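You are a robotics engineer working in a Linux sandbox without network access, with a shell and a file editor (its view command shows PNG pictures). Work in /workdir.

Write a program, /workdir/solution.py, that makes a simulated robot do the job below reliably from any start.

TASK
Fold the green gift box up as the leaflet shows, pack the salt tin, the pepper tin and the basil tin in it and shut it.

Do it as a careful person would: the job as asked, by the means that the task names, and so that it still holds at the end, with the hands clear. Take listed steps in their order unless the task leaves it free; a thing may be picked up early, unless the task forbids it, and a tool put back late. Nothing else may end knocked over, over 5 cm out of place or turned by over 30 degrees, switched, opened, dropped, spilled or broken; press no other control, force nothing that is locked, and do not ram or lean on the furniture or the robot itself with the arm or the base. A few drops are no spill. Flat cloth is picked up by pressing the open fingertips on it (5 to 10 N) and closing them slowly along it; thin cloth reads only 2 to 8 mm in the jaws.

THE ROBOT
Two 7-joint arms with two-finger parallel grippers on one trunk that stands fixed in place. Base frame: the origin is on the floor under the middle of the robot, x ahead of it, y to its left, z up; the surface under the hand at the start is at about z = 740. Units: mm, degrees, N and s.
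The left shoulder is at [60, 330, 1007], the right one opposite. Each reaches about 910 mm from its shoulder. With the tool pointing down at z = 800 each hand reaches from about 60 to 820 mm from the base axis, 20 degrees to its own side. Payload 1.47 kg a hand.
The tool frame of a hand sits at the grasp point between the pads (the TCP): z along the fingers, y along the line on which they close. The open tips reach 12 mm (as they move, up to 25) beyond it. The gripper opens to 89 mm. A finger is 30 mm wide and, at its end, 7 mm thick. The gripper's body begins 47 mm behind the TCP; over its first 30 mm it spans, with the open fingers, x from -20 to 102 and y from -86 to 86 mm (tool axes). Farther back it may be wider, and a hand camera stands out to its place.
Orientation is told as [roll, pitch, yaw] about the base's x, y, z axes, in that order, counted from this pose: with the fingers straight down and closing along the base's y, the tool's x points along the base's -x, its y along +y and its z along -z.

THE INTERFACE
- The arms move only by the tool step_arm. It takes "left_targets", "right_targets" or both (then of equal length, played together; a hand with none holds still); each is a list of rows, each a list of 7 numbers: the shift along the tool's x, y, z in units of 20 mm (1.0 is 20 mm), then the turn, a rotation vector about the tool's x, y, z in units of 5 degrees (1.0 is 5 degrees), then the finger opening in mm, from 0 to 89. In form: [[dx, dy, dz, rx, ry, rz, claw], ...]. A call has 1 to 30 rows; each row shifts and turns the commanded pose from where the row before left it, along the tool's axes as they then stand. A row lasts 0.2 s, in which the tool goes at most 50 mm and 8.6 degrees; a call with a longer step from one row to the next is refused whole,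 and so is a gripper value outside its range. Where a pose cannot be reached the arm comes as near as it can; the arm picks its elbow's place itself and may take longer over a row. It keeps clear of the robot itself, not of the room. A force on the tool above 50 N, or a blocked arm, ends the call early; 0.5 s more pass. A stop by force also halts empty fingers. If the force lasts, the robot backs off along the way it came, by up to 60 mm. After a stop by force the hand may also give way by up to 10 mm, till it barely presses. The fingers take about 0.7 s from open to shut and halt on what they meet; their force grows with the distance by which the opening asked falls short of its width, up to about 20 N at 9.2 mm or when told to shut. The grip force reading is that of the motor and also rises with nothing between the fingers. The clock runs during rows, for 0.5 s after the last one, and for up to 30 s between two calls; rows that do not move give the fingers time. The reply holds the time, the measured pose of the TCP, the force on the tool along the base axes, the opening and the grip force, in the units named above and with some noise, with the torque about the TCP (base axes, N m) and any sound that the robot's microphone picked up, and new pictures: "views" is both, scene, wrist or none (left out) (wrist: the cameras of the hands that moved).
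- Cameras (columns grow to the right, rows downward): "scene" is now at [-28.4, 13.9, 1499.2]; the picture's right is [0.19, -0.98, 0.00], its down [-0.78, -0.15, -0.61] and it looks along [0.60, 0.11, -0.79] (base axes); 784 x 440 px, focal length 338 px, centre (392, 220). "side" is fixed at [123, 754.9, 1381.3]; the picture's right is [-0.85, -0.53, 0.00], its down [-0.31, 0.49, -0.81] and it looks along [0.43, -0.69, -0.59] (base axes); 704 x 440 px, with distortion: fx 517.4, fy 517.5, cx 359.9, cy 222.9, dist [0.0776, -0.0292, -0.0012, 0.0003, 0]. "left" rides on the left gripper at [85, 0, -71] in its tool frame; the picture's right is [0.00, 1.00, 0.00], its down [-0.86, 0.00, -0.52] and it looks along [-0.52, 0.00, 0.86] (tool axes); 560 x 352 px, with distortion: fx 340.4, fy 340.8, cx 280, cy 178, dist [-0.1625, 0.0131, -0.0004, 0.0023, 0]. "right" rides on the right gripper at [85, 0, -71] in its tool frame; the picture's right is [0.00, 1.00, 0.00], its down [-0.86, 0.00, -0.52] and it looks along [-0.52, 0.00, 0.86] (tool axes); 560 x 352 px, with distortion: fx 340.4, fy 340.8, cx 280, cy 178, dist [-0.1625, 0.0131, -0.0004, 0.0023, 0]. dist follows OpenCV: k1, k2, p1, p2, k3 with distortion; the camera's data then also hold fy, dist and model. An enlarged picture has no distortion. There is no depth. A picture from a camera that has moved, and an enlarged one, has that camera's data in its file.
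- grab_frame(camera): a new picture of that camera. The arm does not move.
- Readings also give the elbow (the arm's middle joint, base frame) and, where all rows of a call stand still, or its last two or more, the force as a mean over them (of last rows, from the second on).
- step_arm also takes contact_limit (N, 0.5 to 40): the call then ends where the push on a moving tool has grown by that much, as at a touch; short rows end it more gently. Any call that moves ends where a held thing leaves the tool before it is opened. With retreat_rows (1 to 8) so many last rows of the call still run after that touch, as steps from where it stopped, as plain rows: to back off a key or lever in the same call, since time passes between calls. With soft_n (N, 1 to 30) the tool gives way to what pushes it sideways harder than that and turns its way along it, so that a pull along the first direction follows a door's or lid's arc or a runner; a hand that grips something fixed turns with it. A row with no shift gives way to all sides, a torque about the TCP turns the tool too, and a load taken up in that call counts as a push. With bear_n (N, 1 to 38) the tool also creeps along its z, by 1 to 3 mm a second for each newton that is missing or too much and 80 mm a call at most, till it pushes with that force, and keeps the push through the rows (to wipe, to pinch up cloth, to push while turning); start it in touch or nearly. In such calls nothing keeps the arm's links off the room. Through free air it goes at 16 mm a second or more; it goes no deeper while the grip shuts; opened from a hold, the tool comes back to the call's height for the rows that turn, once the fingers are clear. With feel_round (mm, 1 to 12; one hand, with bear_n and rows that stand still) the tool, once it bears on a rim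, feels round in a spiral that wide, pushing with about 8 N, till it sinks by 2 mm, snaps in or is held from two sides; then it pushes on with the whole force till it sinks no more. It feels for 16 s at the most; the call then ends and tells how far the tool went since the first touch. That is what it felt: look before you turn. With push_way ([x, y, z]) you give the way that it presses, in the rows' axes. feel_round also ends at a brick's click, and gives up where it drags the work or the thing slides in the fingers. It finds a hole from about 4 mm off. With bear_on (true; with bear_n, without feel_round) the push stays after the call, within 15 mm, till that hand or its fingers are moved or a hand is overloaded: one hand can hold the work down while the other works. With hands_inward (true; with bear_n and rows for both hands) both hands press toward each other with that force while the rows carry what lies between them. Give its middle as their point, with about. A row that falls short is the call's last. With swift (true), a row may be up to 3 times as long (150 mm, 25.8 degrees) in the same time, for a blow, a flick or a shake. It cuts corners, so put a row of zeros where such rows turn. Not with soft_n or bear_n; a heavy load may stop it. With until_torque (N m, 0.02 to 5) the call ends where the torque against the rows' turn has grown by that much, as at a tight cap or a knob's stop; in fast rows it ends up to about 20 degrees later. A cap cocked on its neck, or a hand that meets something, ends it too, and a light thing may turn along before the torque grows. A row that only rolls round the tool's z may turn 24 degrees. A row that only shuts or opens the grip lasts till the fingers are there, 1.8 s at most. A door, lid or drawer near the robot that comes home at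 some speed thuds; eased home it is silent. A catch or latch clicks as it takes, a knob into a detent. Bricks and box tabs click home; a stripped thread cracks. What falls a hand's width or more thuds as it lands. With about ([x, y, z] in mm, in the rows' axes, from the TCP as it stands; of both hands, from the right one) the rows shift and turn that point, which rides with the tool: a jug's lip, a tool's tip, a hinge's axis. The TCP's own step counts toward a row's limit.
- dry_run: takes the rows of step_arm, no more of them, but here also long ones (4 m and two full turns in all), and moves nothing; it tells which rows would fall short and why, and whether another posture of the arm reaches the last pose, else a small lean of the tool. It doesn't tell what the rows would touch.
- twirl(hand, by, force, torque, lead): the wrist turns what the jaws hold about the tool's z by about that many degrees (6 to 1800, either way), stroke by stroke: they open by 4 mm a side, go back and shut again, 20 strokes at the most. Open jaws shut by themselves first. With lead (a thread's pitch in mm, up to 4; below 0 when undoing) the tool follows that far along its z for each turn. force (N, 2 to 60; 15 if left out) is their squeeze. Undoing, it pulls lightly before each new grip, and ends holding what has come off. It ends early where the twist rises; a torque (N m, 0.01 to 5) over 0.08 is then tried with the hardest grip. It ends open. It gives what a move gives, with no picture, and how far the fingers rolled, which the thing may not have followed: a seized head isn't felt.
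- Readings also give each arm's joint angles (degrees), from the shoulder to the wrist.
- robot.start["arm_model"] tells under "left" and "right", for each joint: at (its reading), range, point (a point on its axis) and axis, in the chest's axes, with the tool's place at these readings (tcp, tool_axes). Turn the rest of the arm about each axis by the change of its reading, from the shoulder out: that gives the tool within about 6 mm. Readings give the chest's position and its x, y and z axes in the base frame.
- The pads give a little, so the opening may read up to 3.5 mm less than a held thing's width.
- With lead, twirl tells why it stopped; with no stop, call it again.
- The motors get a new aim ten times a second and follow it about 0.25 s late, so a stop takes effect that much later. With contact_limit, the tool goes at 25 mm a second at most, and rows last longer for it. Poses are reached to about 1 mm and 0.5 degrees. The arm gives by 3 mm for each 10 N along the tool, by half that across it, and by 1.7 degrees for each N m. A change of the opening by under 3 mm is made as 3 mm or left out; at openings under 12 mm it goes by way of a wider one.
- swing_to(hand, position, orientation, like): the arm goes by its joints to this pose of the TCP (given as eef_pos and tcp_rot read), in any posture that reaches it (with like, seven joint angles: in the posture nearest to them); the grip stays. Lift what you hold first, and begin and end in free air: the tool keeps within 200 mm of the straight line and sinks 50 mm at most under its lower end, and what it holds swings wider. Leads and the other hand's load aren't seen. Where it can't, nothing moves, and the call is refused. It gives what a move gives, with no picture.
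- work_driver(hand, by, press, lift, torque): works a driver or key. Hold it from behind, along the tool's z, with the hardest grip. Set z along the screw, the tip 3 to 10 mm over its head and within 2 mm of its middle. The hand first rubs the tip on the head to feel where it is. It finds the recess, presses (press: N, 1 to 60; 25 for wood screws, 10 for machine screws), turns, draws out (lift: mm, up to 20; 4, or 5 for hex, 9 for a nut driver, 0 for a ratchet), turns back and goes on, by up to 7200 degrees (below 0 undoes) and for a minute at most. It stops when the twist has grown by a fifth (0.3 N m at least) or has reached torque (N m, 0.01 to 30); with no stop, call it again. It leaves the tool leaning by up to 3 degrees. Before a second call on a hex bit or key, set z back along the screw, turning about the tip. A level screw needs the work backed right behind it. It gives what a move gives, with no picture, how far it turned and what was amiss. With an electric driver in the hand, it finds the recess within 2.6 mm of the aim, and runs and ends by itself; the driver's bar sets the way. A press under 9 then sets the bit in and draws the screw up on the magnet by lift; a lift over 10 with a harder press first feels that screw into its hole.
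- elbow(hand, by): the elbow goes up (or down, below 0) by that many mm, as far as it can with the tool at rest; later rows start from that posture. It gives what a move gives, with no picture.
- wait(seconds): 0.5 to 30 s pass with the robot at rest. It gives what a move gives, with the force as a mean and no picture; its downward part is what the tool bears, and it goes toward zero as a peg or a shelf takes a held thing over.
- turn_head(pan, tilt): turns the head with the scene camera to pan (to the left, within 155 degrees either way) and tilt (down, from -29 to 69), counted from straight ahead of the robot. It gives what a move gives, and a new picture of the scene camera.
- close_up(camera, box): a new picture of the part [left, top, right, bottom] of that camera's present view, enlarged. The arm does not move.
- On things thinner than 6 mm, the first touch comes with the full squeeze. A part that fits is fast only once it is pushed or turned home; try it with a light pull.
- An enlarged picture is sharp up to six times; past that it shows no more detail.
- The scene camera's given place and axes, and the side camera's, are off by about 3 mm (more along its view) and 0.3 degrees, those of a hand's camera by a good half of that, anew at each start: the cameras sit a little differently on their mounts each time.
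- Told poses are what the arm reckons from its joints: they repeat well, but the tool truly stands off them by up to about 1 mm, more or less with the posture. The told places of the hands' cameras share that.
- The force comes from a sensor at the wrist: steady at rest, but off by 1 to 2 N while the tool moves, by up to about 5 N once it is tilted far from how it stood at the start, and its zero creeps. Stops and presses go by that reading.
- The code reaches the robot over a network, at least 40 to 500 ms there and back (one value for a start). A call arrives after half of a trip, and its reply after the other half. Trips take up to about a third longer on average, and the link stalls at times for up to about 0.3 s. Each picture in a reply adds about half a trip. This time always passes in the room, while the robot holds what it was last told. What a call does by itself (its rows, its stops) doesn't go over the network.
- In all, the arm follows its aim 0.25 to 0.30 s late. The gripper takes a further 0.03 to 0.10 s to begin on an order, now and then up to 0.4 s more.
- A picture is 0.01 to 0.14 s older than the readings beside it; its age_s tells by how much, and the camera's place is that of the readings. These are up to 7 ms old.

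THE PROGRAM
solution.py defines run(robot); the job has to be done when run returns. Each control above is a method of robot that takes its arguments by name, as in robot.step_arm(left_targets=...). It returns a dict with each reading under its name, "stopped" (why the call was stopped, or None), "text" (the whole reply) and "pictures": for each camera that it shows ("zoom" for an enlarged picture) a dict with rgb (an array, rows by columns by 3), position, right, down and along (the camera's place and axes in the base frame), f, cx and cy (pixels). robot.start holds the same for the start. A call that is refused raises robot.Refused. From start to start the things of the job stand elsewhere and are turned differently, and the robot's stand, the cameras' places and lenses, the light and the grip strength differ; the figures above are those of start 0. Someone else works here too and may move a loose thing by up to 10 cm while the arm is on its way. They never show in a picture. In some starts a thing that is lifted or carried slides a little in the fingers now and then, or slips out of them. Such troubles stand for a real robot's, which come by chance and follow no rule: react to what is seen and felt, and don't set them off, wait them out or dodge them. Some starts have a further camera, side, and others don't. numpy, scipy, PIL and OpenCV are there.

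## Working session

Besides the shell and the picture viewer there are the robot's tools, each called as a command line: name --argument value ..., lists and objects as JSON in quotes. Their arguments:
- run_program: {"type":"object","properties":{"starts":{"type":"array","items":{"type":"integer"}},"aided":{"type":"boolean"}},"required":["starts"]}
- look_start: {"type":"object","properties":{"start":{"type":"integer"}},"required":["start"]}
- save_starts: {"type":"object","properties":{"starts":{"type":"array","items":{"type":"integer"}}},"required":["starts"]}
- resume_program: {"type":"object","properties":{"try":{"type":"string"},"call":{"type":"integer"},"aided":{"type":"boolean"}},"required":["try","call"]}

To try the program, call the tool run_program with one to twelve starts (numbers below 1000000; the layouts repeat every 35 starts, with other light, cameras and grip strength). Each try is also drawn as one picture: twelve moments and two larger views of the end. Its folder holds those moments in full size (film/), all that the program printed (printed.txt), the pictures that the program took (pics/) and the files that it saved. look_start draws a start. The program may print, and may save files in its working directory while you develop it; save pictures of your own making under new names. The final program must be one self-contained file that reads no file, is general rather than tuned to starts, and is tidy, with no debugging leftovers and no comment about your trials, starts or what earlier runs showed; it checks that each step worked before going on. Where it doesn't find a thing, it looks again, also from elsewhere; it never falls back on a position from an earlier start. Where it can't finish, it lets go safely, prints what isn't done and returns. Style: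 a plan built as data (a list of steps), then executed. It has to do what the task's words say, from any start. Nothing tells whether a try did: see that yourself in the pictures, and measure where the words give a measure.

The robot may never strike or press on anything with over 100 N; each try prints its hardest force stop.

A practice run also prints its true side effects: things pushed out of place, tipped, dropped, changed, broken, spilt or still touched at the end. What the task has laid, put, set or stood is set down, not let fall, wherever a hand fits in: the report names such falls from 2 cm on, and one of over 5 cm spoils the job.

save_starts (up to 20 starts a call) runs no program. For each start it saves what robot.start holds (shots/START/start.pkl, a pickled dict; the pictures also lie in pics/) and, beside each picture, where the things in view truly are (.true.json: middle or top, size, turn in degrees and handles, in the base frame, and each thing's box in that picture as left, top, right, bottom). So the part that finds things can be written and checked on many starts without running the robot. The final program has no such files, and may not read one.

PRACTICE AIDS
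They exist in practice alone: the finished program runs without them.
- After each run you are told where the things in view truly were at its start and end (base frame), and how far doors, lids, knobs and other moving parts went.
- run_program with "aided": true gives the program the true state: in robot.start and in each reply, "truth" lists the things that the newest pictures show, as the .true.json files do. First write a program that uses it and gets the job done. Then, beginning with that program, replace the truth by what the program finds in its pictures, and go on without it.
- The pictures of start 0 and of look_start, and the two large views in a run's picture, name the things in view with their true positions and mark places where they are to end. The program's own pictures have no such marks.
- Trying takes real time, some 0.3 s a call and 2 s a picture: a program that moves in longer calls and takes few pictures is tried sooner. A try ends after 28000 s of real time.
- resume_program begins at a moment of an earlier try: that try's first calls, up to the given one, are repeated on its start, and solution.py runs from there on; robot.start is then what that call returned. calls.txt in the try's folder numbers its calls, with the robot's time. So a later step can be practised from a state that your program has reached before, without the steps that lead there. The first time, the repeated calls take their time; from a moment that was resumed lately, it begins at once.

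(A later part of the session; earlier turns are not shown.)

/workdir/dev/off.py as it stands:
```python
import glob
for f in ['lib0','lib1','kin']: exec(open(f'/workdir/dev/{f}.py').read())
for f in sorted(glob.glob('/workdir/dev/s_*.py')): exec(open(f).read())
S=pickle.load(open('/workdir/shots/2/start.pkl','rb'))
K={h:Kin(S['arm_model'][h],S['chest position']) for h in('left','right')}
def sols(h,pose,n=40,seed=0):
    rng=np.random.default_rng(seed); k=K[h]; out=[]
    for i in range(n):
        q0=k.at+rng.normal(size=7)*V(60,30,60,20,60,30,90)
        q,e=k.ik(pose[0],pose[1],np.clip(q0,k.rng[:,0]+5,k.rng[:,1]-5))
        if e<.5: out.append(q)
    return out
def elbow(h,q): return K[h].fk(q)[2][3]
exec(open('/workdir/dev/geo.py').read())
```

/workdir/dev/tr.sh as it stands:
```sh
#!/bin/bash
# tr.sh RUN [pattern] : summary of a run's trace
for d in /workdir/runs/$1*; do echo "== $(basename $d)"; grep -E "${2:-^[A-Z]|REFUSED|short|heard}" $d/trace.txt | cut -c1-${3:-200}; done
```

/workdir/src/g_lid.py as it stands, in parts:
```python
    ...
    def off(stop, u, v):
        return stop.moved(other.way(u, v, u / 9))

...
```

```bash
cd /workdir && dev/tr.sh 062
```

```text
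== 062_start2
STEP 2 turn the blank square (call 36) table=[337.0, 300.0, -502.0]
LOOK [49] [473.8, -19.5, -25.0] err=[-0.1, -1.5, -0.1]  0.4s
LOOK [61] [471.6, -50.8, -2.0] err=[-0.4, -0.8, 0.0]  0.3s
STEP 3 check the head camera against the hands' (call 61) table=[337.0, 300.0, -502.0]
  [65] t=99.0 calibrate L p=[474, -94, 965] F=[0, 0, 0] g=0.0  left hand out of reach, approached as far as the arm can: row 9 (row 9: joint 1 at its end (1 is at the shoulder); short by 11.0 mm and 8
  [66] t=100.7 calibrate L p=[472, -95, 965] F=[0, 0, 0] g=0.0  left hand out of reach, approached as far as the arm can: row 1 (row 1: joint 1 at its end (1 is at the shoulder); short by 9.0 mm and 7
  [67] t=101.6 calibrate L p=[472, -95, 965] F=[0, 0, 0] g=0.0  left hand out of reach, approached as far as the arm can: row 1 (row 1: joint 1 at its end (1 is at the shoulder); short by 10.0 mm and 
  [68] t=102.5 calibrate L p=[472, -96, 964] F=[0, 0, 0] g=0.0  left hand out of reach, approached as far as the arm can: row 1 (row 1: joint 1 at its end (1 is at the shoulder); short by 9.0 mm and 7
  [69] t=103.4 calibrate L p=[472, -96, 965] F=[0, 0, 0] g=0.0  left hand out of reach, approached as far as the arm can: row 1 (row 1: joint 1 at its end (1 is at the shoulder); short by 9.0 mm and 7
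  [70] t=104.3 calibrate L p=[474, -95, 964] F=[0, 0, 0] g=0.0  left hand out of reach, approached as far as the arm can: row 1 (row 1: joint 1 at its end (1 is at the shoulder); short by 9.0 mm and 7
  [71] t=105.3 calibrate L p=[473, -96, 965] F=[0, 0, 0] g=0.0  left hand out of reach, approached as far as the arm can: row 1 (row 1: joint 1 at its end (1 is at the shoulder); short by 9.0 mm and 6
  [72] t=106.2 calibrate L p=[473, -96, 965] F=[0, 0, 0] g=0.0  left hand out of reach, approached as far as the arm can: row 1 (row 1: joint 1 at its end (1 is at the shoulder); short by 9.0 mm and 6
  [73] t=107.1 calibrate L p=[474, -97, 965] F=[0, 0, 0] g=0.0  left hand out of reach, approached as far as the arm can: row 1 (row 1: joint 1 at its end (1 is at the shoulder); short by 9.0 mm and 6
  [74] t=108.0 calibrate L p=[474, -96, 964] F=[0, 0, 0] g=0.0  left hand out of reach, approached as far as the arm can: row 1 (row 1: joint 1 at its end (1 is at the shoulder); short by 8.0 mm and 6
  [75] t=108.9 calibrate L p=[474, -97, 965] F=[0, 0, 0] g=0.0  left hand out of reach, approached as far as the arm can: row 1 (row 1: joint 1 at its end (1 is at the shoulder); short by 8.0 mm and 5
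  [76] t=109.9 calibrate L p=[475, -97, 965] F=[0, 0, 0] g=0.0  left hand out of reach, approached as far as the arm can: row 1 (row 1: joint 1 at its end (1 is at the shoulder); short by 8.0 mm and 5
  [77] t=110.8 calibrate L p=[475, -97, 965] F=[0, 0, 0] g=0.0  left hand out of reach, approached as far as the arm can: row 1 (row 1: joint 1 at its end (1 is at the shoulder); short by 8.0 mm and 5
  [78] t=111.7 calibrate L p=[476, -97, 965] F=[0, 0, 0] g=0.0  left hand out of reach, approached as far as the arm can: row 1 (row 1: joint 1 at its end (1 is at the shoulder); short by 8.0 mm and 5
  [79] t=112.6 calibrate L p=[476, -97, 965] F=[0, 0, 0] g=0.0  left hand out of reach, approached as far as the arm can: row 1 (row 1: joint 1 at its end (1 is at the shoulder); short by 8.0 mm and 5
  [80] t=113.5 calibrate L p=[476, -97, 965] F=[0, 0, 0] g=0.0  left hand out of reach, approached as far as the arm can: row 1 (row 1: joint 1 at its end (1 is at the shoulder); short by 8.0 mm and 5
  [81] t=114.5 calibrate L p=[478, -97, 965] F=[0, 0, 0] g=0.0  left hand out of reach, approached as far as the arm can: row 1 (row 1: joint 1 at its end (1 is at the shoulder); short by 8.0 mm and 4
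  [82] t=115.4 calibrate L p=[478, -97, 965] F=[0, 0, 0] g=0.0  left hand out of reach, approached as far as the arm can: row 1 (row 1: joint 1 at its end (1 is at the shoulder); short by 7.0 mm and 4
  [83] t=116.3 calibrate L p=[478, -97, 965] F=[0, 0, 0] g=0.0  left hand out of reach, approached as far as the arm can: row 1 (row 1: joint 1 at its end (1 is at the shoulder); short by 7.0 mm and 4
  [84] t=117.2 calibrate L p=[478, -97, 965] F=[0, 0, 0] g=0.0  left hand out of reach, approached as far as the arm can: row 1 (row 1: joint 1 at its end (1 is at the shoulder); short by 7.0 mm and 4
  [85] t=118.2 calibrate L p=[478, -97, 965] F=[0, 0, 0] g=0.0  left hand out of reach, approached as far as the arm can: row 1 (row 1: joint 1 at its end (1 is at the shoulder); short by 15.0 mm and 
  [86] t=119.1 calibrate L p=[478, -96, 964] F=[0, 0, 0] g=0.0  left hand out of reach, approached as far as the arm can: row 1 (row 1: joint 1 at its end (1 is at the shoulder); short by 11.0 mm and 
  [87] t=120.0 calibrate L p=[480, -96, 965] F=[0, 0, 0] g=0.0  left hand out of reach, approached as far as the arm can: row 1 (row 1: joint 1 at its end (1 is at the shoulder); short by 11.0 mm and 
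  [88] t=120.9 calibrate L p=[480, -96, 966] F=[0, 0, 0] g=0.0  left hand out of reach, approached as far as the arm can: row 1 (row 1: joint 1 at its end (1 is at the shoulder); short by 11.0 mm and 
  [89] t=121.9 calibrate L p=[482, -96, 965] F=[0, 0, 0] g=0.0  left hand out of reach, approached as far as the arm can: row 1 (row 1: joint 1 at its end (1 is at the shoulder); short by 11.0 mm and 
  [90] t=122.8 calibrate L p=[483, -96, 966] F=[0, 0, 0] g=0.0  left hand out of reach, approached as far as the arm can: row 1 (row 1: joint 1 at its end (1 is at the shoulder); short by 11.0 mm and 
  [91] t=123.7 calibrate L p=[483, -96, 966] F=[0, 0, 0] g=0.0  left hand out of reach, approached as far as the arm can: row 1 (row 1: joint 1 at its end (1 is at the shoulder); short by 10.0 mm and 
  [92] t=124.6 calibrate L p=[484, -96, 966] F=[0, 0, 0] g=0.0  left hand out of reach, approached as far as the arm can: row 1 (row 1: joint 1 at its end (1 is at the shoulder); short by 10.0 mm and 
  [93] t=125.5 calibrate L p=[485, -96, 966] F=[0, 0, 0] g=0.0  left hand out of reach, approached as far as the arm can: row 1 (row 1: joint 1 at its end (1 is at the shoulder); short by 10.0 mm and 
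  [94] t=126.5 calibrate L p=[485, -96, 966] F=[0, 0, 0] g=0.0  left hand out of reach, approached as far as the arm can: row 1 (row 1: joint 1 at its end (1 is at the shoulder); short by 10.0 mm and 
  [95] t=127.4 calibrate L p=[486, -96, 966] F=[0, 0, 0] g=0.0  left hand out of reach, approached as far as the arm can: row 1 (row 1: joint 1 at its end (1 is at the shoulder); short by 10.0 mm and 
  [96] t=128.3 calibrate L p=[487, -96, 967] F=[0, 0, 0] g=0.0  left hand out of reach, approached as far as the arm can: row 1 (row 1: joint 1 at its end (1 is at the shoulder); short by 10.0 mm and 
  [97] t=129.2 calibrate L p=[488, -96, 967] F=[0, 0, 0] g=0.0  left hand out of reach, approached as far as the arm can: row 1 (row 1: joint 1 at its end (1 is at the shoulder); short by 10.0 mm and 
  [98] t=130.1 calibrate L p=[488, -96, 967] F=[0, 0, 0] g=0.0  left hand out of reach, approached as far as the arm can: row 1 (row 1: joint 1 at its end (1 is at the shoulder); short by 10.0 mm and 
  [99] t=131.1 calibrate L p=[489, -96, 967] F=[0, 0, 0] g=0.0  left hand out of reach, approached as far as the arm can: row 1 (row 1: joint 1 at its end (1 is at the shoulder); short by 10.0 mm and 
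  [100] t=132.0 calibrate L p=[488, -96, 966] F=[0, 0, 0] g=0.0  left hand out of reach, approached as far as the arm can: row 1 (row 1: joint 1 at its end (1 is at the shoulder); short by 10.0 mm and
  [101] t=132.9 calibrate L p=[490, -96, 967] F=[0, 0, 0] g=0.0  left hand out of reach, approached as far as the arm can: row 1 (row 1: joint 1 at its end (1 is at the shoulder); short by 10.0 mm and
  [102] t=133.8 calibrate L p=[490, -96, 968] F=[0, 0, 0] g=0.0  left hand out of reach, approached as far as the arm can: row 1 (row 1: joint 1 at its end (1 is at the shoulder); short by 10.0 mm and
  [103] t=134.8 calibrate L p=[490, -96, 968] F=[0, 0, 0] g=0.0  left hand out of reach, approached as far as the arm can: row 1 (row 1: joint 1 at its end (1 is at the shoulder); short by 20.0 mm and
  [104] t=135.7 calibrate L p=[490, -96, 968] F=[0, 0, 0] g=0.0  left hand out of reach, approached as far as the arm can: row 1 (row 1: joint 1 at its end (1 is at the shoulder); short by 13.0 mm and
  [105] t=136.6 calibrate L p=[490, -96, 968] F=[0, 0, 0] g=0.0  left hand out of reach, approached as far as the arm can: row 1 (row 1: joint 1 at its end (1 is at the shoulder); short by 13.0 mm and
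  [106] t=137.5 calibrate L p=[490, -96, 968] F=[0, 0, 0] g=0.0  left hand out of reach, approached as far as the arm can: row 1 (row 1: joint 1 at its end (1 is at the shoulder); short by 13.0 mm and
  [107] t=138.4 calibrate L p=[490, -96, 968] F=[0, 0, 0] g=0.0  left hand out of reach, approached as far as the arm can: row 1 (row 1: joint 1 at its end (1 is at the shoulder); short by 13.0 mm and
  [108] t=139.3 calibrate L p=[490, -96, 968] F=[0, 0, 0] g=0.0  left hand out of reach, approached as far as the arm can: row 1 (row 1: joint 1 at its end (1 is at the shoulder); short by 13.0 mm and
  [109] t=140.3 calibrate L p=[490, -96, 968] F=[0, 0, 0] g=0.0  left hand out of reach, approached as far as the arm can: row 1 (row 1: joint 1 at its end (1 is at the shoulder); short by 13.0 mm and
  [110] t=141.2 calibrate L p=[490, -96, 968] F=[0, 0, 0] g=0.0  left hand out of reach, approached as far as the arm can: row 1 (row 1: joint 1 at its end (1 is at the shoulder); short by 13.0 mm and
  [111] t=142.1 calibrate L p=[490, -96, 968] F=[0, 0, 0] g=0.0  left hand out of reach, approached as far as the arm can: row 1 (row 1: joint 1 at its end (1 is at the shoulder); short by 13.0 mm and
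  [112] t=143.0 calibrate L p=[490, -96, 968] F=[0, 0, 0] g=0.0  left hand out of reach, approached as far as the arm can: row 1 (row 1: joint 1 at its end (1 is at the shoulder); short by 13.0 mm and
  [113] t=143.9 calibrate L p=[490, -96, 968] F=[0, 0, 0] g=0.0  left hand out of reach, approached as far as the arm can: row 1 (row 1: joint 1 at its end (1 is at the shoulder); short by 13.0 mm and
  [114] t=144.9 calibrate L p=[490, -96, 968] F=[0, 0, 0] g=0.0  left hand out of reach, approached as far as the arm can: row 1 (row 1: joint 1 at its end (1 is at the shoulder); short by 13.0 mm and
  [115] t=145.8 calibrate L p=[490, -96, 968] F=[0, 0, 0] g=0.0  left hand out of reach, approached as far as the arm can: row 1 (row 1: joint 1 at its end (1 is at the shoulder); short by 13.0 mm and
  [116] t=146.7 calibrate L p=[490, -96, 968] F=[0, 0, 0] g=0.0  left hand out of reach, approached as far as the arm can: row 1 (row 1: joint 1 at its end (1 is at the shoulder); short by 13.0 mm and
  [117] t=147.6 calibrate L p=[490, -96, 968] F=[0, 0, 0] g=0.0  left hand out of reach, approached as far as the arm can: row 1 (row 1: joint 1 at its end (1 is at the shoulder); short by 13.0 mm and
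  [118] t=148.6 calibrate L p=[490, -96, 968] F=[0, 0, 0] g=0.0  left hand out of reach, approached as far as the arm can: row 1 (row 1: joint 1 at its end (1 is at the shoulder); short by 13.0 mm and
  [119] t=149.5 calibrate L p=[490, -96, 968] F=[0, 0, 0] g=0.0  left hand out of reach, approached as far as the arm can: row 1 (row 1: joint 1 at its end (1 is at the shoulder); short by 13.0 mm and
  [120] t=150.4 calibrate L p=[490, -96, 968] F=[0, 0, 0] g=0.0  left hand out of reach, approached as far as the arm can: row 1 (row 1: joint 1 at its end (1 is at the shoulder); short by 13.0 mm and
  [121] t=151.3 calibrate L p=[490, -96, 968] F=[0, 0, 0] g=0.0  left hand out of reach, approached as far as the arm can: row 1 (row 1: joint 1 at its end (1 is at the shoulder); short by 13.0 mm and
  [122] t=152.2 calibrate L p=[490, -96, 968] F=[0, 0, 0] g=0.0  left hand out of reach, approached as far as the arm can: row 1 (row 1: joint 1 at its end (1 is at the shoulder); short by 13.0 mm and
  [123] t=153.2 calibrate L p=[490, -96, 968] F=[0, 0, 0] g=0.0  left hand out of reach, approached as far as the arm can: row 1 (row 1: joint 1 at its end (1 is at the shoulder); short by 13.0 mm and
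  [124] t=154.1 calibrate L p=[490, -96, 968] F=[0, 0, 0] g=0.0  left hand out of reach, approached as far as the arm can: row 1 (row 1: joint 1 at its end (1 is at the shoulder); short by 13.0 mm and
  [125] t=155.0 calibrate L p=[490, -96, 968] F=[0, 0, 0] g=0.0  left hand out of reach, approached as far as the arm can: row 1 (row 1: joint 1 at its end (1 is at the shoulder); short by 13.0 mm and
  [126] t=155.9 calibrate L p=[490, -96, 968] F=[0, 0, 0] g=0.0  left hand out of reach, approached as far as the arm can: row 1 (row 1: joint 1 at its end (1 is at the shoulder); short by 13.0 mm and
  [127] t=156.8 calibrate L p=[490, -96, 968] F=[0, 0, 0] g=0.0  left hand out of reach, approached as far as the arm can: row 1 (row 1: joint 1 at its end (1 is at the shoulder); short by 13.0 mm and
  [128] t=157.8 calibrate L p=[490, -96, 968] F=[0, 0, 0] g=0.0  left hand out of reach, approached as far as the arm can: row 1 (row 1: joint 1 at its end (1 is at the shoulder); short by 13.0 mm and
  [129] t=158.7 calibrate L p=[490, -96, 968] F=[0, 0, 0] g=0.0  left hand out of reach, approached as far as the arm can: row 1 (row 1: joint 1 at its end (1 is at the shoulder); short by 13.0 mm and
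  [130] t=159.6 calibrate L p=[490, -96, 968] F=[0, 0, 0] g=0.0  left hand out of reach, approached as far as the arm can: row 1 (row 1: joint 1 at its end (1 is at the shoulder); short by 13.0 mm and
  [131] t=160.5 calibrate L p=[490, -96, 968] F=[0, 0, 0] g=0.0  left hand out of reach, approached as far as the arm can: row 1 (row 1: joint 1 at its end (1 is at the shoulder); short by 13.0 mm and
  [132] t=161.4 calibrate L p=[490, -96, 968] F=[0, 0, 0] g=0.0  left hand out of reach, approached as far as the arm can: row 1 (row 1: joint 1 at its end (1 is at the shoulder); short by 13.0 mm and
  [133] t=162.4 calibrate L p=[490, -96, 968] F=[0, 0, 0] g=0.0  left hand out of reach, approached as far as the arm can: row 1 (row 1: joint 1 at its end (1 is at the shoulder); short by 13.0 mm and
  [134] t=163.3 calibrate L p=[490, -96, 968] F=[0, 0, 0] g=0.0  left hand out of reach, approached as far as the arm can: row 1 (row 1: joint 1 at its end (1 is at the shoulder); short by 13.0 mm and
  [135] t=164.2 calibrate L p=[490, -96, 968] F=[0, 0, 0] g=0.0  left hand out of reach, approached as far as the arm can: row 1 (row 1: joint 1 at its end (1 is at the shoulder); short by 13.0 mm and
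  [136] t=165.1 calibrate L p=[490, -96, 968] F=[0, 0, 0] g=0.0  left hand out of reach, approached as far as the arm can: row 1 (row 1: joint 1 at its end (1 is at the shoulder); short by 13.0 mm and
  [137] t=166.1 calibrate L p=[490, -96, 968] F=[0, 0, 0] g=0.0  left hand out of reach, approached as far as the arm can: row 1 (row 1: joint 1 at its end (1 is at the shoulder); short by 13.0 mm and
  [138] t=167.0 calibrate L p=[490, -96, 968] F=[0, 0, 0] g=0.0  left hand out of reach, approached as far as the arm can: row 1 (row 1: joint 1 at its end (1 is at the shoulder); short by 13.0 mm and
< truncated lines 80-30903 >
...0.0  left hand out of reach, approached as far as the arm can: row 1 (row 1: joint 1 at its end (1 is at the shoulder); short by 14.0 
  [30963] t=28590.7 calibrate L p=[502, -94, 970] F=[1, -1, -5] g=0.0  left hand out of reach, approached as far as the arm can: row 1 (row 1: joint 1 at its end (1 is at the shoulder); short by 15.0 
  [30964] t=28591.6 calibrate L p=[502, -94, 970] F=[1, -1, -5] g=0.0  left hand out of reach, approached as far as the arm can: row 1 (row 1: joint 1 at its end (1 is at the shoulder); short by 15.0 
  [30965] t=28592.5 calibrate L p=[502, -94, 970] F=[1, -1, -5] g=0.0  left hand out of reach, approached as far as the arm can: row 1 (row 1: joint 1 at its end (1 is at the shoulder); short by 15.0 
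  [30966] t=28593.4 calibrate L p=[502, -94, 970] F=[1, -1, -5] g=0.0  left hand out of reach, approached as far as the arm can: row 1 (row 1: joint 1 at its end (1 is at the shoulder); short by 15.0 
  [30967] t=28594.3 calibrate L p=[502, -94, 970] F=[1, -1, -5] g=0.0  left hand out of reach, approached as far as the arm can: row 1 (row 1: joint 1 at its end (1 is at the shoulder); short by 15.0 
  [30968] t=28595.3 calibrate L p=[502, -94, 970] F=[1, -1, -5] g=0.0  left hand out of reach, approached as far as the arm can: row 1 (row 1: joint 1 at its end (1 is at the shoulder); short by 15.0 
  [30969] t=28596.2 calibrate L p=[502, -94, 970] F=[1, -1, -5] g=0.0  left hand out of reach, approached as far as the arm can: row 1 (row 1: joint 1 at its end (1 is at the shoulder); short by 15.0 
  [30970] t=28597.1 calibrate L p=[502, -94, 970] F=[1, -1, -5] g=0.0  left hand out of reach, approached as far as the arm can: row 1 (row 1: joint 1 at its end (1 is at the shoulder); short by 15.0 
  [30971] t=28598.0 calibrate L p=[502, -94, 970] F=[1, -1, -5] g=0.0  left hand out of reach, approached as far as the arm can: row 1 (row 1: joint 1 at its end (1 is at the shoulder); short by 15.0 
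  [30972] t=28599.0 calibrate L p=[502, -94, 970] F=[1, -1, -5] g=0.0  left hand out of reach, approached as far as the arm can: row 1 (row 1: joint 1 at its end (1 is at the shoulder); short by 15.0 
  [30973] t=28599.9 calibrate L p=[502, -94, 970] F=[1, -1, -5] g=0.0  left hand out of reach, approached as far as the arm can: row 1 (row 1: joint 1 at its end (1 is at the shoulder); short by 15.0 
  [30974] t=28600.8 calibrate L p=[502, -94, 970] F=[1, -1, -5] g=0.0  left hand out of reach, approached as far as the arm can: row 1 (row 1: joint 1 at its end (1 is at the shoulder); short by 15.0 
  [30975] t=28601.7 calibrate L p=[502, -94, 970] F=[1, -1, -5] g=0.0  left hand out of reach, approached as far as the arm can: row 1 (row 1: joint 1 at its end (1 is at the shoulder); short by 15.0 
  [30976] t=28602.6 calibrate L p=[502, -94, 970] F=[1, -1, -5] g=0.0  left hand out of reach, approached as far as the arm can: row 1 (row 1: joint 1 at its end (1 is at the shoulder); short by 15.0 
  [30977] t=28603.5 calibrate L p=[502, -94, 970] F=[1, -1, -5] g=0.0  left hand out of reach, approached as far as the arm can: row 1 (row 1: joint 1 at its end (1 is at the shoulder); short by 15.0 
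  [30978] t=28604.5 calibrate L p=[502, -94, 970] F=[1, -1, -5] g=0.0  left hand out of reach, approached as far as the arm can: row 1 (row 1: joint 1 at its end (1 is at the shoulder); short by 15.0 
  [30979] t=28605.4 calibrate L p=[502, -94, 970] F=[1, -1, -5] g=0.0  left hand out of reach, approached as far as the arm can: row 1 (row 1: joint 1 at its end (1 is at the shoulder); short by 15.0 
  [30980] t=28606.3 calibrate L p=[502, -94, 970] F=[1, -1, -5] g=0.0  left hand out of reach, approached as far as the arm can: row 1 (row 1: joint 1 at its end (1 is at the shoulder); short by 15.0 
  [30981] t=28607.2 calibrate L p=[502, -94, 970] F=[1, -1, -5] g=0.0  left hand out of reach, approached as far as the arm can: row 1 (row 1: joint 1 at its end (1 is at the shoulder); short by 15.0 
  [30982] t=28608.2 calibrate L p=[502, -94, 970] F=[1, -1, -5] g=0.0  left hand out of reach, approached as far as the arm can: row 1 (row 1: joint 1 at its end (1 is at the shoulder); short by 15.0 
  [30983] t=28609.1 calibrate L p=[502, -94, 970] F=[1, -1, -5] g=0.0  left hand out of reach, approached as far as the arm can: row 1 (row 1: joint 1 at its end (1 is at the shoulder); short by 15.0 
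  [30984] t=28610.0 calibrate L p=[502, -94, 970] F=[1, -1, -5] g=0.0  left hand out of reach, approached as far as the arm can: row 1 (row 1: joint 1 at its end (1 is at the shoulder); short by 15.0 
  [30985] t=28610.9 calibrate L p=[502, -94, 970] F=[1, -1, -5] g=0.0  left hand out of reach, approached as far as the arm can: row 1 (row 1: joint 1 at its end (1 is at the shoulder); short by 15.0 
  [30986] t=28611.8 calibrate L p=[502, -94, 970] F=[1, -1, -5] g=0.0  left hand out of reach, approached as far as the arm can: row 1 (row 1: joint 1 at its end (1 is at the shoulder); short by 15.0 
  [30987] t=28612.8 calibrate L p=[502, -94, 970] F=[0, -1, -5] g=0.0  left hand out of reach, approached as far as the arm can: row 1 (row 1: joint 1 at its end (1 is at the shoulder); short by 15.0 
  [30988] t=28613.7 calibrate L p=[502, -94, 970] F=[1, -1, -5] g=0.0  left hand out of reach, approached as far as the arm can: row 1 (row 1: joint 1 at its end (1 is at the shoulder); short by 15.0 
  [30989] t=28614.6 calibrate L p=[502, -94, 970] F=[1, -1, -5] g=0.0  left hand out of reach, approached as far as the arm can: row 1 (row 1: joint 1 at its end (1 is at the shoulder); short by 15.0 
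  [30990] t=28615.5 calibrate L p=[502, -94, 970] F=[1, -1, -5] g=0.0  left hand out of reach, approached as far as the arm can: row 1 (row 1: joint 1 at its end (1 is at the shoulder); short by 15.0 
  [30991] t=28616.4 calibrate L p=[502, -94, 970] F=[1, -1, -5] g=0.0  left hand out of reach, approached as far as the arm can: row 1 (row 1: joint 1 at its end (1 is at the shoulder); short by 15.0 
  [30992] t=28617.4 calibrate L p=[502, -94, 970] F=[1, -1, -5] g=0.0  left hand out of reach, approached as far as the arm can: row 1 (row 1: joint 1 at its end (1 is at the shoulder); short by 15.0 
  [30993] t=28618.3 calibrate L p=[502, -94, 970] F=[1, -1, -5] g=0.0  left hand out of reach, approached as far as the arm can: row 1 (row 1: joint 1 at its end (1 is at the shoulder); short by 15.0 
  [30994] t=28619.2 calibrate L p=[502, -94, 970] F=[1, -1, -5] g=0.0  left hand out of reach, approached as far as the arm can: row 1 (row 1: joint 1 at its end (1 is at the shoulder); short by 15.0 
  [30995] t=28620.1 calibrate L p=[502, -94, 970] F=[1, -1, -5] g=0.0  left hand out of reach, approached as far as the arm can: row 1 (row 1: joint 1 at its end (1 is at the shoulder); short by 15.0 
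  [30996] t=28621.0 calibrate L p=[502, -94, 970] F=[1, -1, -5] g=0.0  left hand out of reach, approached as far as the arm can: row 1 (row 1: joint 1 at its end (1 is at the shoulder); short by 15.0 
  [30997] t=28622.0 calibrate L p=[502, -94, 970] F=[1, -1, -5] g=0.0  left hand out of reach, approached as far as the arm can: row 1 (row 1: joint 1 at its end (1 is at the shoulder); short by 15.0 
  [30998] t=28622.9 calibrate L p=[502, -94, 970] F=[1, -1, -5] g=0.0  left hand out of reach, approached as far as the arm can: row 1 (row 1: joint 1 at its end (1 is at the shoulder); short by 15.0 
  [30999] t=28623.8 calibrate L p=[502, -94, 970] F=[1, -1, -5] g=0.0  left hand out of reach, approached as far as the arm can: row 1 (row 1: joint 1 at its end (1 is at the shoulder); short by 15.0 
  [31000] t=28624.7 calibrate L p=[502, -94, 970] F=[1, -1, -5] g=0.0  left hand out of reach, approached as far as the arm can: row 1 (row 1: joint 1 at its end (1 is at the shoulder); short by 15.0 
  [31001] t=28625.7 calibrate L p=[502, -94, 970] F=[1, -1, -5] g=0.0  left hand out of reach, approached as far as the arm can: row 1 (row 1: joint 1 at its end (1 is at the shoulder); short by 15.0 
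  [31002] t=28626.6 calibrate L p=[502, -94, 970] F=[1, -1, -5] g=0.0  left hand out of reach, approached as far as the arm can: row 1 (row 1: joint 1 at its end (1 is at the shoulder); short by 15.0 
  [31003] t=28627.5 calibrate L p=[502, -94, 970] F=[1, -1, -5] g=0.0  left hand out of reach, approached as far as the arm can: row 1 (row 1: joint 1 at its end (1 is at the shoulder); short by 15.0 
  [31004] t=28628.4 calibrate L p=[502, -94, 970] F=[1, -1, -5] g=0.0  left hand out of reach, approached as far as the arm can: row 1 (row 1: joint 1 at its end (1 is at the shoulder); short by 15.0 
  [31005] t=28629.3 calibrate L p=[502, -94, 970] F=[1, -1, -5] g=0.0  left hand out of reach, approached as far as the arm can: row 1 (row 1: joint 1 at its end (1 is at the shoulder); short by 15.0 
  [31006] t=28630.2 calibrate L p=[502, -94, 970] F=[1, -1, -5] g=0.0  left hand out of reach, approached as far as the arm can: row 1 (row 1: joint 1 at its end (1 is at the shoulder); short by 15.0 
  [31007] t=28631.2 calibrate L p=[502, -94, 970] F=[1, -1, -5] g=0.0  left hand out of reach, approached as far as the arm can: row 1 (row 1: joint 1 at its end (1 is at the shoulder); short by 15.0 
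  [31008] t=28632.1 calibrate L p=[502, -94, 970] F=[1, -1, -5] g=0.0  left hand out of reach, approached as far as the arm can: row 1 (row 1: joint 1 at its end (1 is at the shoulder); short by 15.0 
  [31009] t=28633.0 calibrate L p=[502, -94, 970] F=[1, -1, -5] g=0.0  left hand out of reach, approached as far as the arm can: row 1 (row 1: joint 1 at its end (1 is at the shoulder); short by 15.0 
  [31010] t=28633.9 calibrate L p=[502, -94, 970] F=[1, -1, -5] g=0.0  left hand out of reach, approached as far as the arm can: row 1 (row 1: joint 1 at its end (1 is at the shoulder); short by 15.0 
  [31011] t=28634.9 calibrate L p=[502, -94, 970] F=[1, -1, -5] g=0.0  left hand out of reach, approached as far as the arm can: row 1 (row 1: joint 1 at its end (1 is at the shoulder); short by 15.0 
  [31012] t=28635.8 calibrate L p=[502, -94, 970] F=[1, -1, -5] g=0.0  left hand out of reach, approached as far as the arm can: row 1 (row 1: joint 1 at its end (1 is at the shoulder); short by 15.0 
  [31013] t=28636.7 calibrate L p=[502, -94, 970] F=[1, -1, -5] g=0.0  left hand out of reach, approached as far as the arm can: row 1 (row 1: joint 1 at its end (1 is at the shoulder); short by 15.0 
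  [31014] t=28637.6 calibrate L p=[502, -94, 970] F=[1, -1, -5] g=0.0  left hand out of reach, approached as far as the arm can: row 1 (row 1: joint 1 at its end (1 is at the shoulder); short by 15.0 
  [31015] t=28638.5 calibrate L p=[502, -94, 970] F=[1, -1, -5] g=0.0  left hand out of reach, approached as far as the arm can: row 1 (row 1: joint 1 at its end (1 is at the shoulder); short by 15.0 
  [31016] t=28639.5 calibrate L p=[502, -94, 970] F=[1, -1, -5] g=0.0  left hand out of reach, approached as far as the arm can: row 1 (row 1: joint 1 at its end (1 is at the shoulder); short by 15.0 
  [31017] t=28640.4 calibrate L p=[502, -94, 970] F=[1, -1, -5] g=0.0  left hand out of reach, approached as far as the arm can: row 1 (row 1: joint 1 at its end (1 is at the shoulder); short by 15.0 
  [31018] t=28641.3 calibrate L p=[502, -94, 970] F=[1, -1, -5] g=0.0  left hand out of reach, approached as far as the arm can: row 1 (row 1: joint 1 at its end (1 is at the shoulder); short by 15.0 
  [31019] t=28642.2 calibrate L p=[502, -94, 970] F=[1, -1, -5] g=0.0  left hand out of reach, approached as far as the arm can: row 1 (row 1: joint 1 at its end (1 is at the shoulder); short by 15.0 
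  [31020] t=28643.1 calibrate L p=[502, -94, 970] F=[1, -1, -5] g=0.0  left hand out of reach, approached as far as the arm can: row 1 (row 1: joint 1 at its end (1 is at the shoulder); short by 15.0 
  [31021] t=28644.1 calibrate L p=[502, -94, 970] F=[1, -1, -5] g=0.0  left hand out of reach, approached as far as the arm can: row 1 (row 1: joint 1 at its end (1 is at the shoulder); short by 15.0 
  [31022] t=28645.0 calibrate L p=[502, -94, 970] F=[1, -1, -5] g=0.0  left hand out of reach, approached as far as the arm can: row 1 (row 1: joint 1 at its end (1 is at the shoulder); short by 15.0 
  [31023] t=28645.9 calibrate L p=[502, -94, 970] F=[1, -1, -5] g=0.0  left hand out of reach, approached as far as the arm can: row 1 (row 1: joint 1 at its end (1 is at the shoulder); short by 15.0 
  [31024] t=28646.8 calibrate L p=[502, -94, 970] F=[1, -1, -5] g=0.0  left hand out of reach, approached as far as the arm can: row 1 (row 1: joint 1 at its end (1 is at the shoulder); short by 15.0 
  [31025] t=28647.8 calibrate L p=[502, -94, 970] F=[1, -1, -5] g=0.0  left hand out of reach, approached as far as the arm can: row 1 (row 1: joint 1 at its end (1 is at the shoulder); short by 15.0 
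  [31026] t=28648.7 calibrate L p=[502, -94, 970] F=[1, -1, -5] g=0.0  left hand out of reach, approached as far as the arm can: row 1 (row 1: joint 1 at its end (1 is at the shoulder); short by 15.0 
  [31027] t=28649.6 calibrate L p=[502, -94, 970] F=[1, -1, -5] g=0.0  left hand out of reach, approached as far as the arm can: row 1 (row 1: joint 1 at its end (1 is at the shoulder); short by 15.0 
  [31028] t=28650.5 calibrate L p=[502, -94, 970] F=[1, -1, -5] g=0.0  left hand out of reach, approached as far as the arm can: row 1 (row 1: joint 1 at its end (1 is at the shoulder); short by 15.0 
  [31029] t=28651.4 calibrate L p=[502, -94, 970] F=[1, -1, -5] g=0.0  left hand out of reach, approached as far as the arm can: row 1 (row 1: joint 1 at its end (1 is at the shoulder); short by 15.0 
  [31030] t=28652.3 calibrate L p=[502, -94, 970] F=[1, -1, -5] g=0.0  left hand out of reach, approached as far as the arm can: row 1 (row 1: joint 1 at its end (1 is at the shoulder); short by 15.0 
  [31031] t=28653.3 calibrate L p=[502, -94, 970] F=[1, -1, -5] g=0.0  left hand out of reach, approached as far as the arm can: row 1 (row 1: joint 1 at its end (1 is at the shoulder); short by 15.0 
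  [31032] t=28654.2 calibrate L p=[502, -94, 970] F=[1, -1, -5] g=0.0  left hand out of reach, approached as far as the arm can: row 1 (row 1: joint 1 at its end (1 is at the shoulder); short by 15.0 
  [31033] t=28655.1 calibrate L p=[502, -94, 970] F=[1, -1, -5] g=0.0  left hand out of reach, approached as far as the arm can: row 1 (row 1: joint 1 at its end (1 is at the shoulder); short by 15.0 
  [31034] t=28656.0 calibrate L p=[502, -94, 970] F=[1, -1, -5] g=0.0  left hand out of reach, approached as far as the arm can: row 1 (row 1: joint 1 at its end (1 is at the shoulder); short by 15.0 
  [31035] t=28657.0 calibrate L p=[502, -94, 970] F=[1, -1, -5] g=0.0  left hand out of reach, approached as far as the arm can: row 1 (row 1: joint 1 at its end (1 is at the shoulder); short by 15.0 
```

```bash
cd /workdir; grep -n "while" src/*.py; head -c 6000 runs/062_start2/trace.txt > /tmp/tr && mv /tmp/tr runs/062_start2/trace.txt; sed -n 1,16p runs/062_start2/trace.txt | cut -c1-170 | grep -v rest; cat > dev/tr.sh <<'EOF'
#!/bin/bash
# tr.sh RUN [pattern] [width] [lines]: summary of a run's trace
for d in /workdir/runs/$1*; do echo "== $(basename $d)"; grep -E "${2:-^[A-Z]|REFUSED|short|heard}" $d/trace.txt | cut -c1-${3:-190} | head -${4:-60}; done
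EOF
cat > /tmp/t.py <<'EOF'
exec(open('/workdir/dev/off.py').read())
for h in K: print(h,K[h].rng.tolist(),K[h].at.tolist()); 
print(np.round(K['left'].pt).tolist(),np.round(K['left'].ax,2).tolist())
for p,y in (((474,-94,965),90),((474,-94,965),140),((540,-50,965),180),((440,340,1020),50),((490,-73,900),90)):
    q=np.array(sols('left',(V(*p),rpy(0,0,y)),60)); q=q[np.argsort(q[:,0])]
    print(p,y,len(q)); print(np.round(q[::max(1,len(q)//6)]).astype(int).tolist())
EOF
python3 /tmp/t.py; grep -h "     q" runs/058_start2/printed.txt runs/051_start2/printed.txt runs/049_start2/printed.txt | head -24 | tr -d '\n'
```

```text
src/c_arms.py:92:        while True:
src/e_table.py:114:    """Points of the table that the blank will sweep or the hands will need while folding."""
src/f_fold.py:6:    """Gets a fingertip under the jutting front wall and bends it over while the floor is held."""
src/f_fold.py:162:    """One finger keeps the outer wall upright while the other turns the inner wall in by angle."""
src/g_lid.py:20:    """Sweeps a wing inward with level fingers while the other hand holds the lid by its top."""
  [1] grab_frame
STEP 2 turn the blank square (call 36) table=[337.0, 300.0, -502.0]
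  [37] t=43.0 shift_blank L p=[736, 135, 795] F=[0, 0, 0] g=0.0 R p=[441, -77, 794] F=[0, 0, 0] g=0.0  |  @588,30,-83
  [38] t=45.4 shift_blank L p=[737, 135, 765] F=[0, 1, 1] g=0.0 stopped in row 1 (left hand): the force on the tool changed  |  @588,30,-83
  [39] t=47.7 shift_blank R p=[441, -76, 765] F=[0, -1, 1] g=0.0 stopped in row 1 (right hand): the force on the tool changed |  @588,30,-83
  [40] t=54.4 shift_blank L p=[434, 112, 767] F=[3, 2, 9] g=0.0 R p=[550, -205, 765] F=[-3, -1, 4] g=0.0  |  @478,-15,-29
  [41] t=55.3 shift_blank L p=[421, 103, 767] F=[3, 3, 9] g=0.0 R p=[557, -205, 765] F=[-3, -1, 4] g=0.0  |  @475,-18,-25
  [42] t=57.2 shift_blank L p=[418, 103, 844] F=[0, 0, 0] g=0.0 R p=[557, -205, 844] F=[0, -1, 0] g=0.0  |  @474,-18,-25
  [49] close_up
LOOK [49] [473.8, -19.5, -25.0] err=[-0.1, -1.5, -0.1]  0.4s
left [[-175.0, 175.0], [-116.0, 118.0], [-175.0, 175.0], [-3.0, 181.0], [-175.0, 175.0], [-95.0, 178.0], [-175.0, 175.0]] [40.27, -11.58, -13.1, 116.62, -2.7, 74.67, -151.82]
right [[-175.0, 175.0], [-116.0, 118.0], [-175.0, 175.0], [-3.0, 181.0], [-175.0, 175.0], [-95.0, 178.0], [-175.0, 175.0]] [80.54, -30.25, -48.8, 124.63, -22.87, 77.36, -138.82]
[[60.0, 330.0, 1007.0], [60.0, 330.0, 1007.0], [15.0, 368.0, 1294.0], [61.0, 345.0, 1304.0], [372.0, 183.0, 1288.0], [372.0, 183.0, 1288.0], [439.0, 147.0, 1192.0]] [[0.0, 0.0, -1.0], [0.65, 0.76, 0.0], [0.15, -0.13, -0.98], [0.46, 0.89, -0.05], [-0.85, 0.45, 0.26], [0.47, 0.88, 0.0], [-0.0, 0.0, 1.0]]
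(474, -94, 965) 90 49
[[-115, -109, 22, 83, 140, 146, -67], [-85, -52, 100, 82, 51, 87, -72], [8, 33, 51, 84, -26, 75, -29], [26, 26, 25, 85, -11, 71, -37], [55, 25, -12, 85, 5, 71, -48], [76, 29, -39, 85, 19, 73, -56], [95, 55, -84, 82, 55, 90, -74]]
(474, -94, 965) 140 44
[[-112, -107, 26, 82, 135, 144, -20], [-85, -68, 83, 80, 69, 100, -29], [8, 34, 52, 84, -27, 75, 22], [28, 26, 23, 85, -10, 71, 12], [54, 25, -11, 85, 5, 71, 3], [76, 30, -41, 85, 20, 73, -6], [94, 71, -101, 80, 73, 103, -29]]
(540, -50, 965) 180 39
[[-121, -105, 26, 76, 136, 141, 15], [-98, -50, 107, 76, 47, 86, 14], [8, 36, 44, 78, -25, 76, 52], [27, 29, 15, 79, -8, 73, 43], [40, 29, -3, 79, 1, 73, 38], [70, 36, -46, 78, 26, 77, 24], [82, 51, -74, 76, 49, 87, 13]]
(440, 340, 1020) 50 55
[[-118, -94, 46, 119, 69, 130, 167], [-7, -19, 5, 127, 2, 72, -133], [5, -19, -6, 127, -2, 72, -130], [30, -22, -27, 127, -10, 73, -122], [62, -34, -51, 126, -26, 78, -108], [92, 56, -121, 123, 45, 93, -172], [148, 21, -154, 127, 10, 72, -140]]
(490, -73, 900) 90 49
[[-103, -111, 42, 89, 121, 134, -80], [-84, -66, 93, 88, 66, 88, -82], [8, 34, 45, 92, -26, 65, -31], [31, 27, 15, 93, -8, 61, -42], [59, 27, -19, 93, 10, 61, -53], [77, 33, -43, 92, 24, 64, -62], [172, -56, -103, 89, -55, 80, -16]]
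     q [133, -60, -129, 161, -32, -44, -110]     q [75, 40, -54, 88, 34, 70, -73]     q [143, -78, -112, 91, -13, 60, -48]     q [54, 49, -47, 64, 38, 96, -76]     q [56, 52, -51, 61, 40, 98, -80]     q [103, 33, -75, 113, 30, 40, -76]     q [115, 46, -70, 136, 40, -12, -68]     q [111, 82, -59, 131, 62, -38, -50]     q [121, -67, -119, 131, -39, 4, -132]     q [159, -35, -140, 142, -22, -18, -116]     q [76, 5, -37, 154, 10, 8, -59]     q [55, 22, -26, 124, 31, 43, -82]     q [121, -71, -116, 126, -38, 11, -136]     q [154, -38, -137, 139, -31, -14, -115]     q [81, 6, -42, 154, 22, 8, -74]     q [59, 24, -31, 123, 33, 45, -88]     q [118, -85, -110, 114, 20, 44, -115]
```

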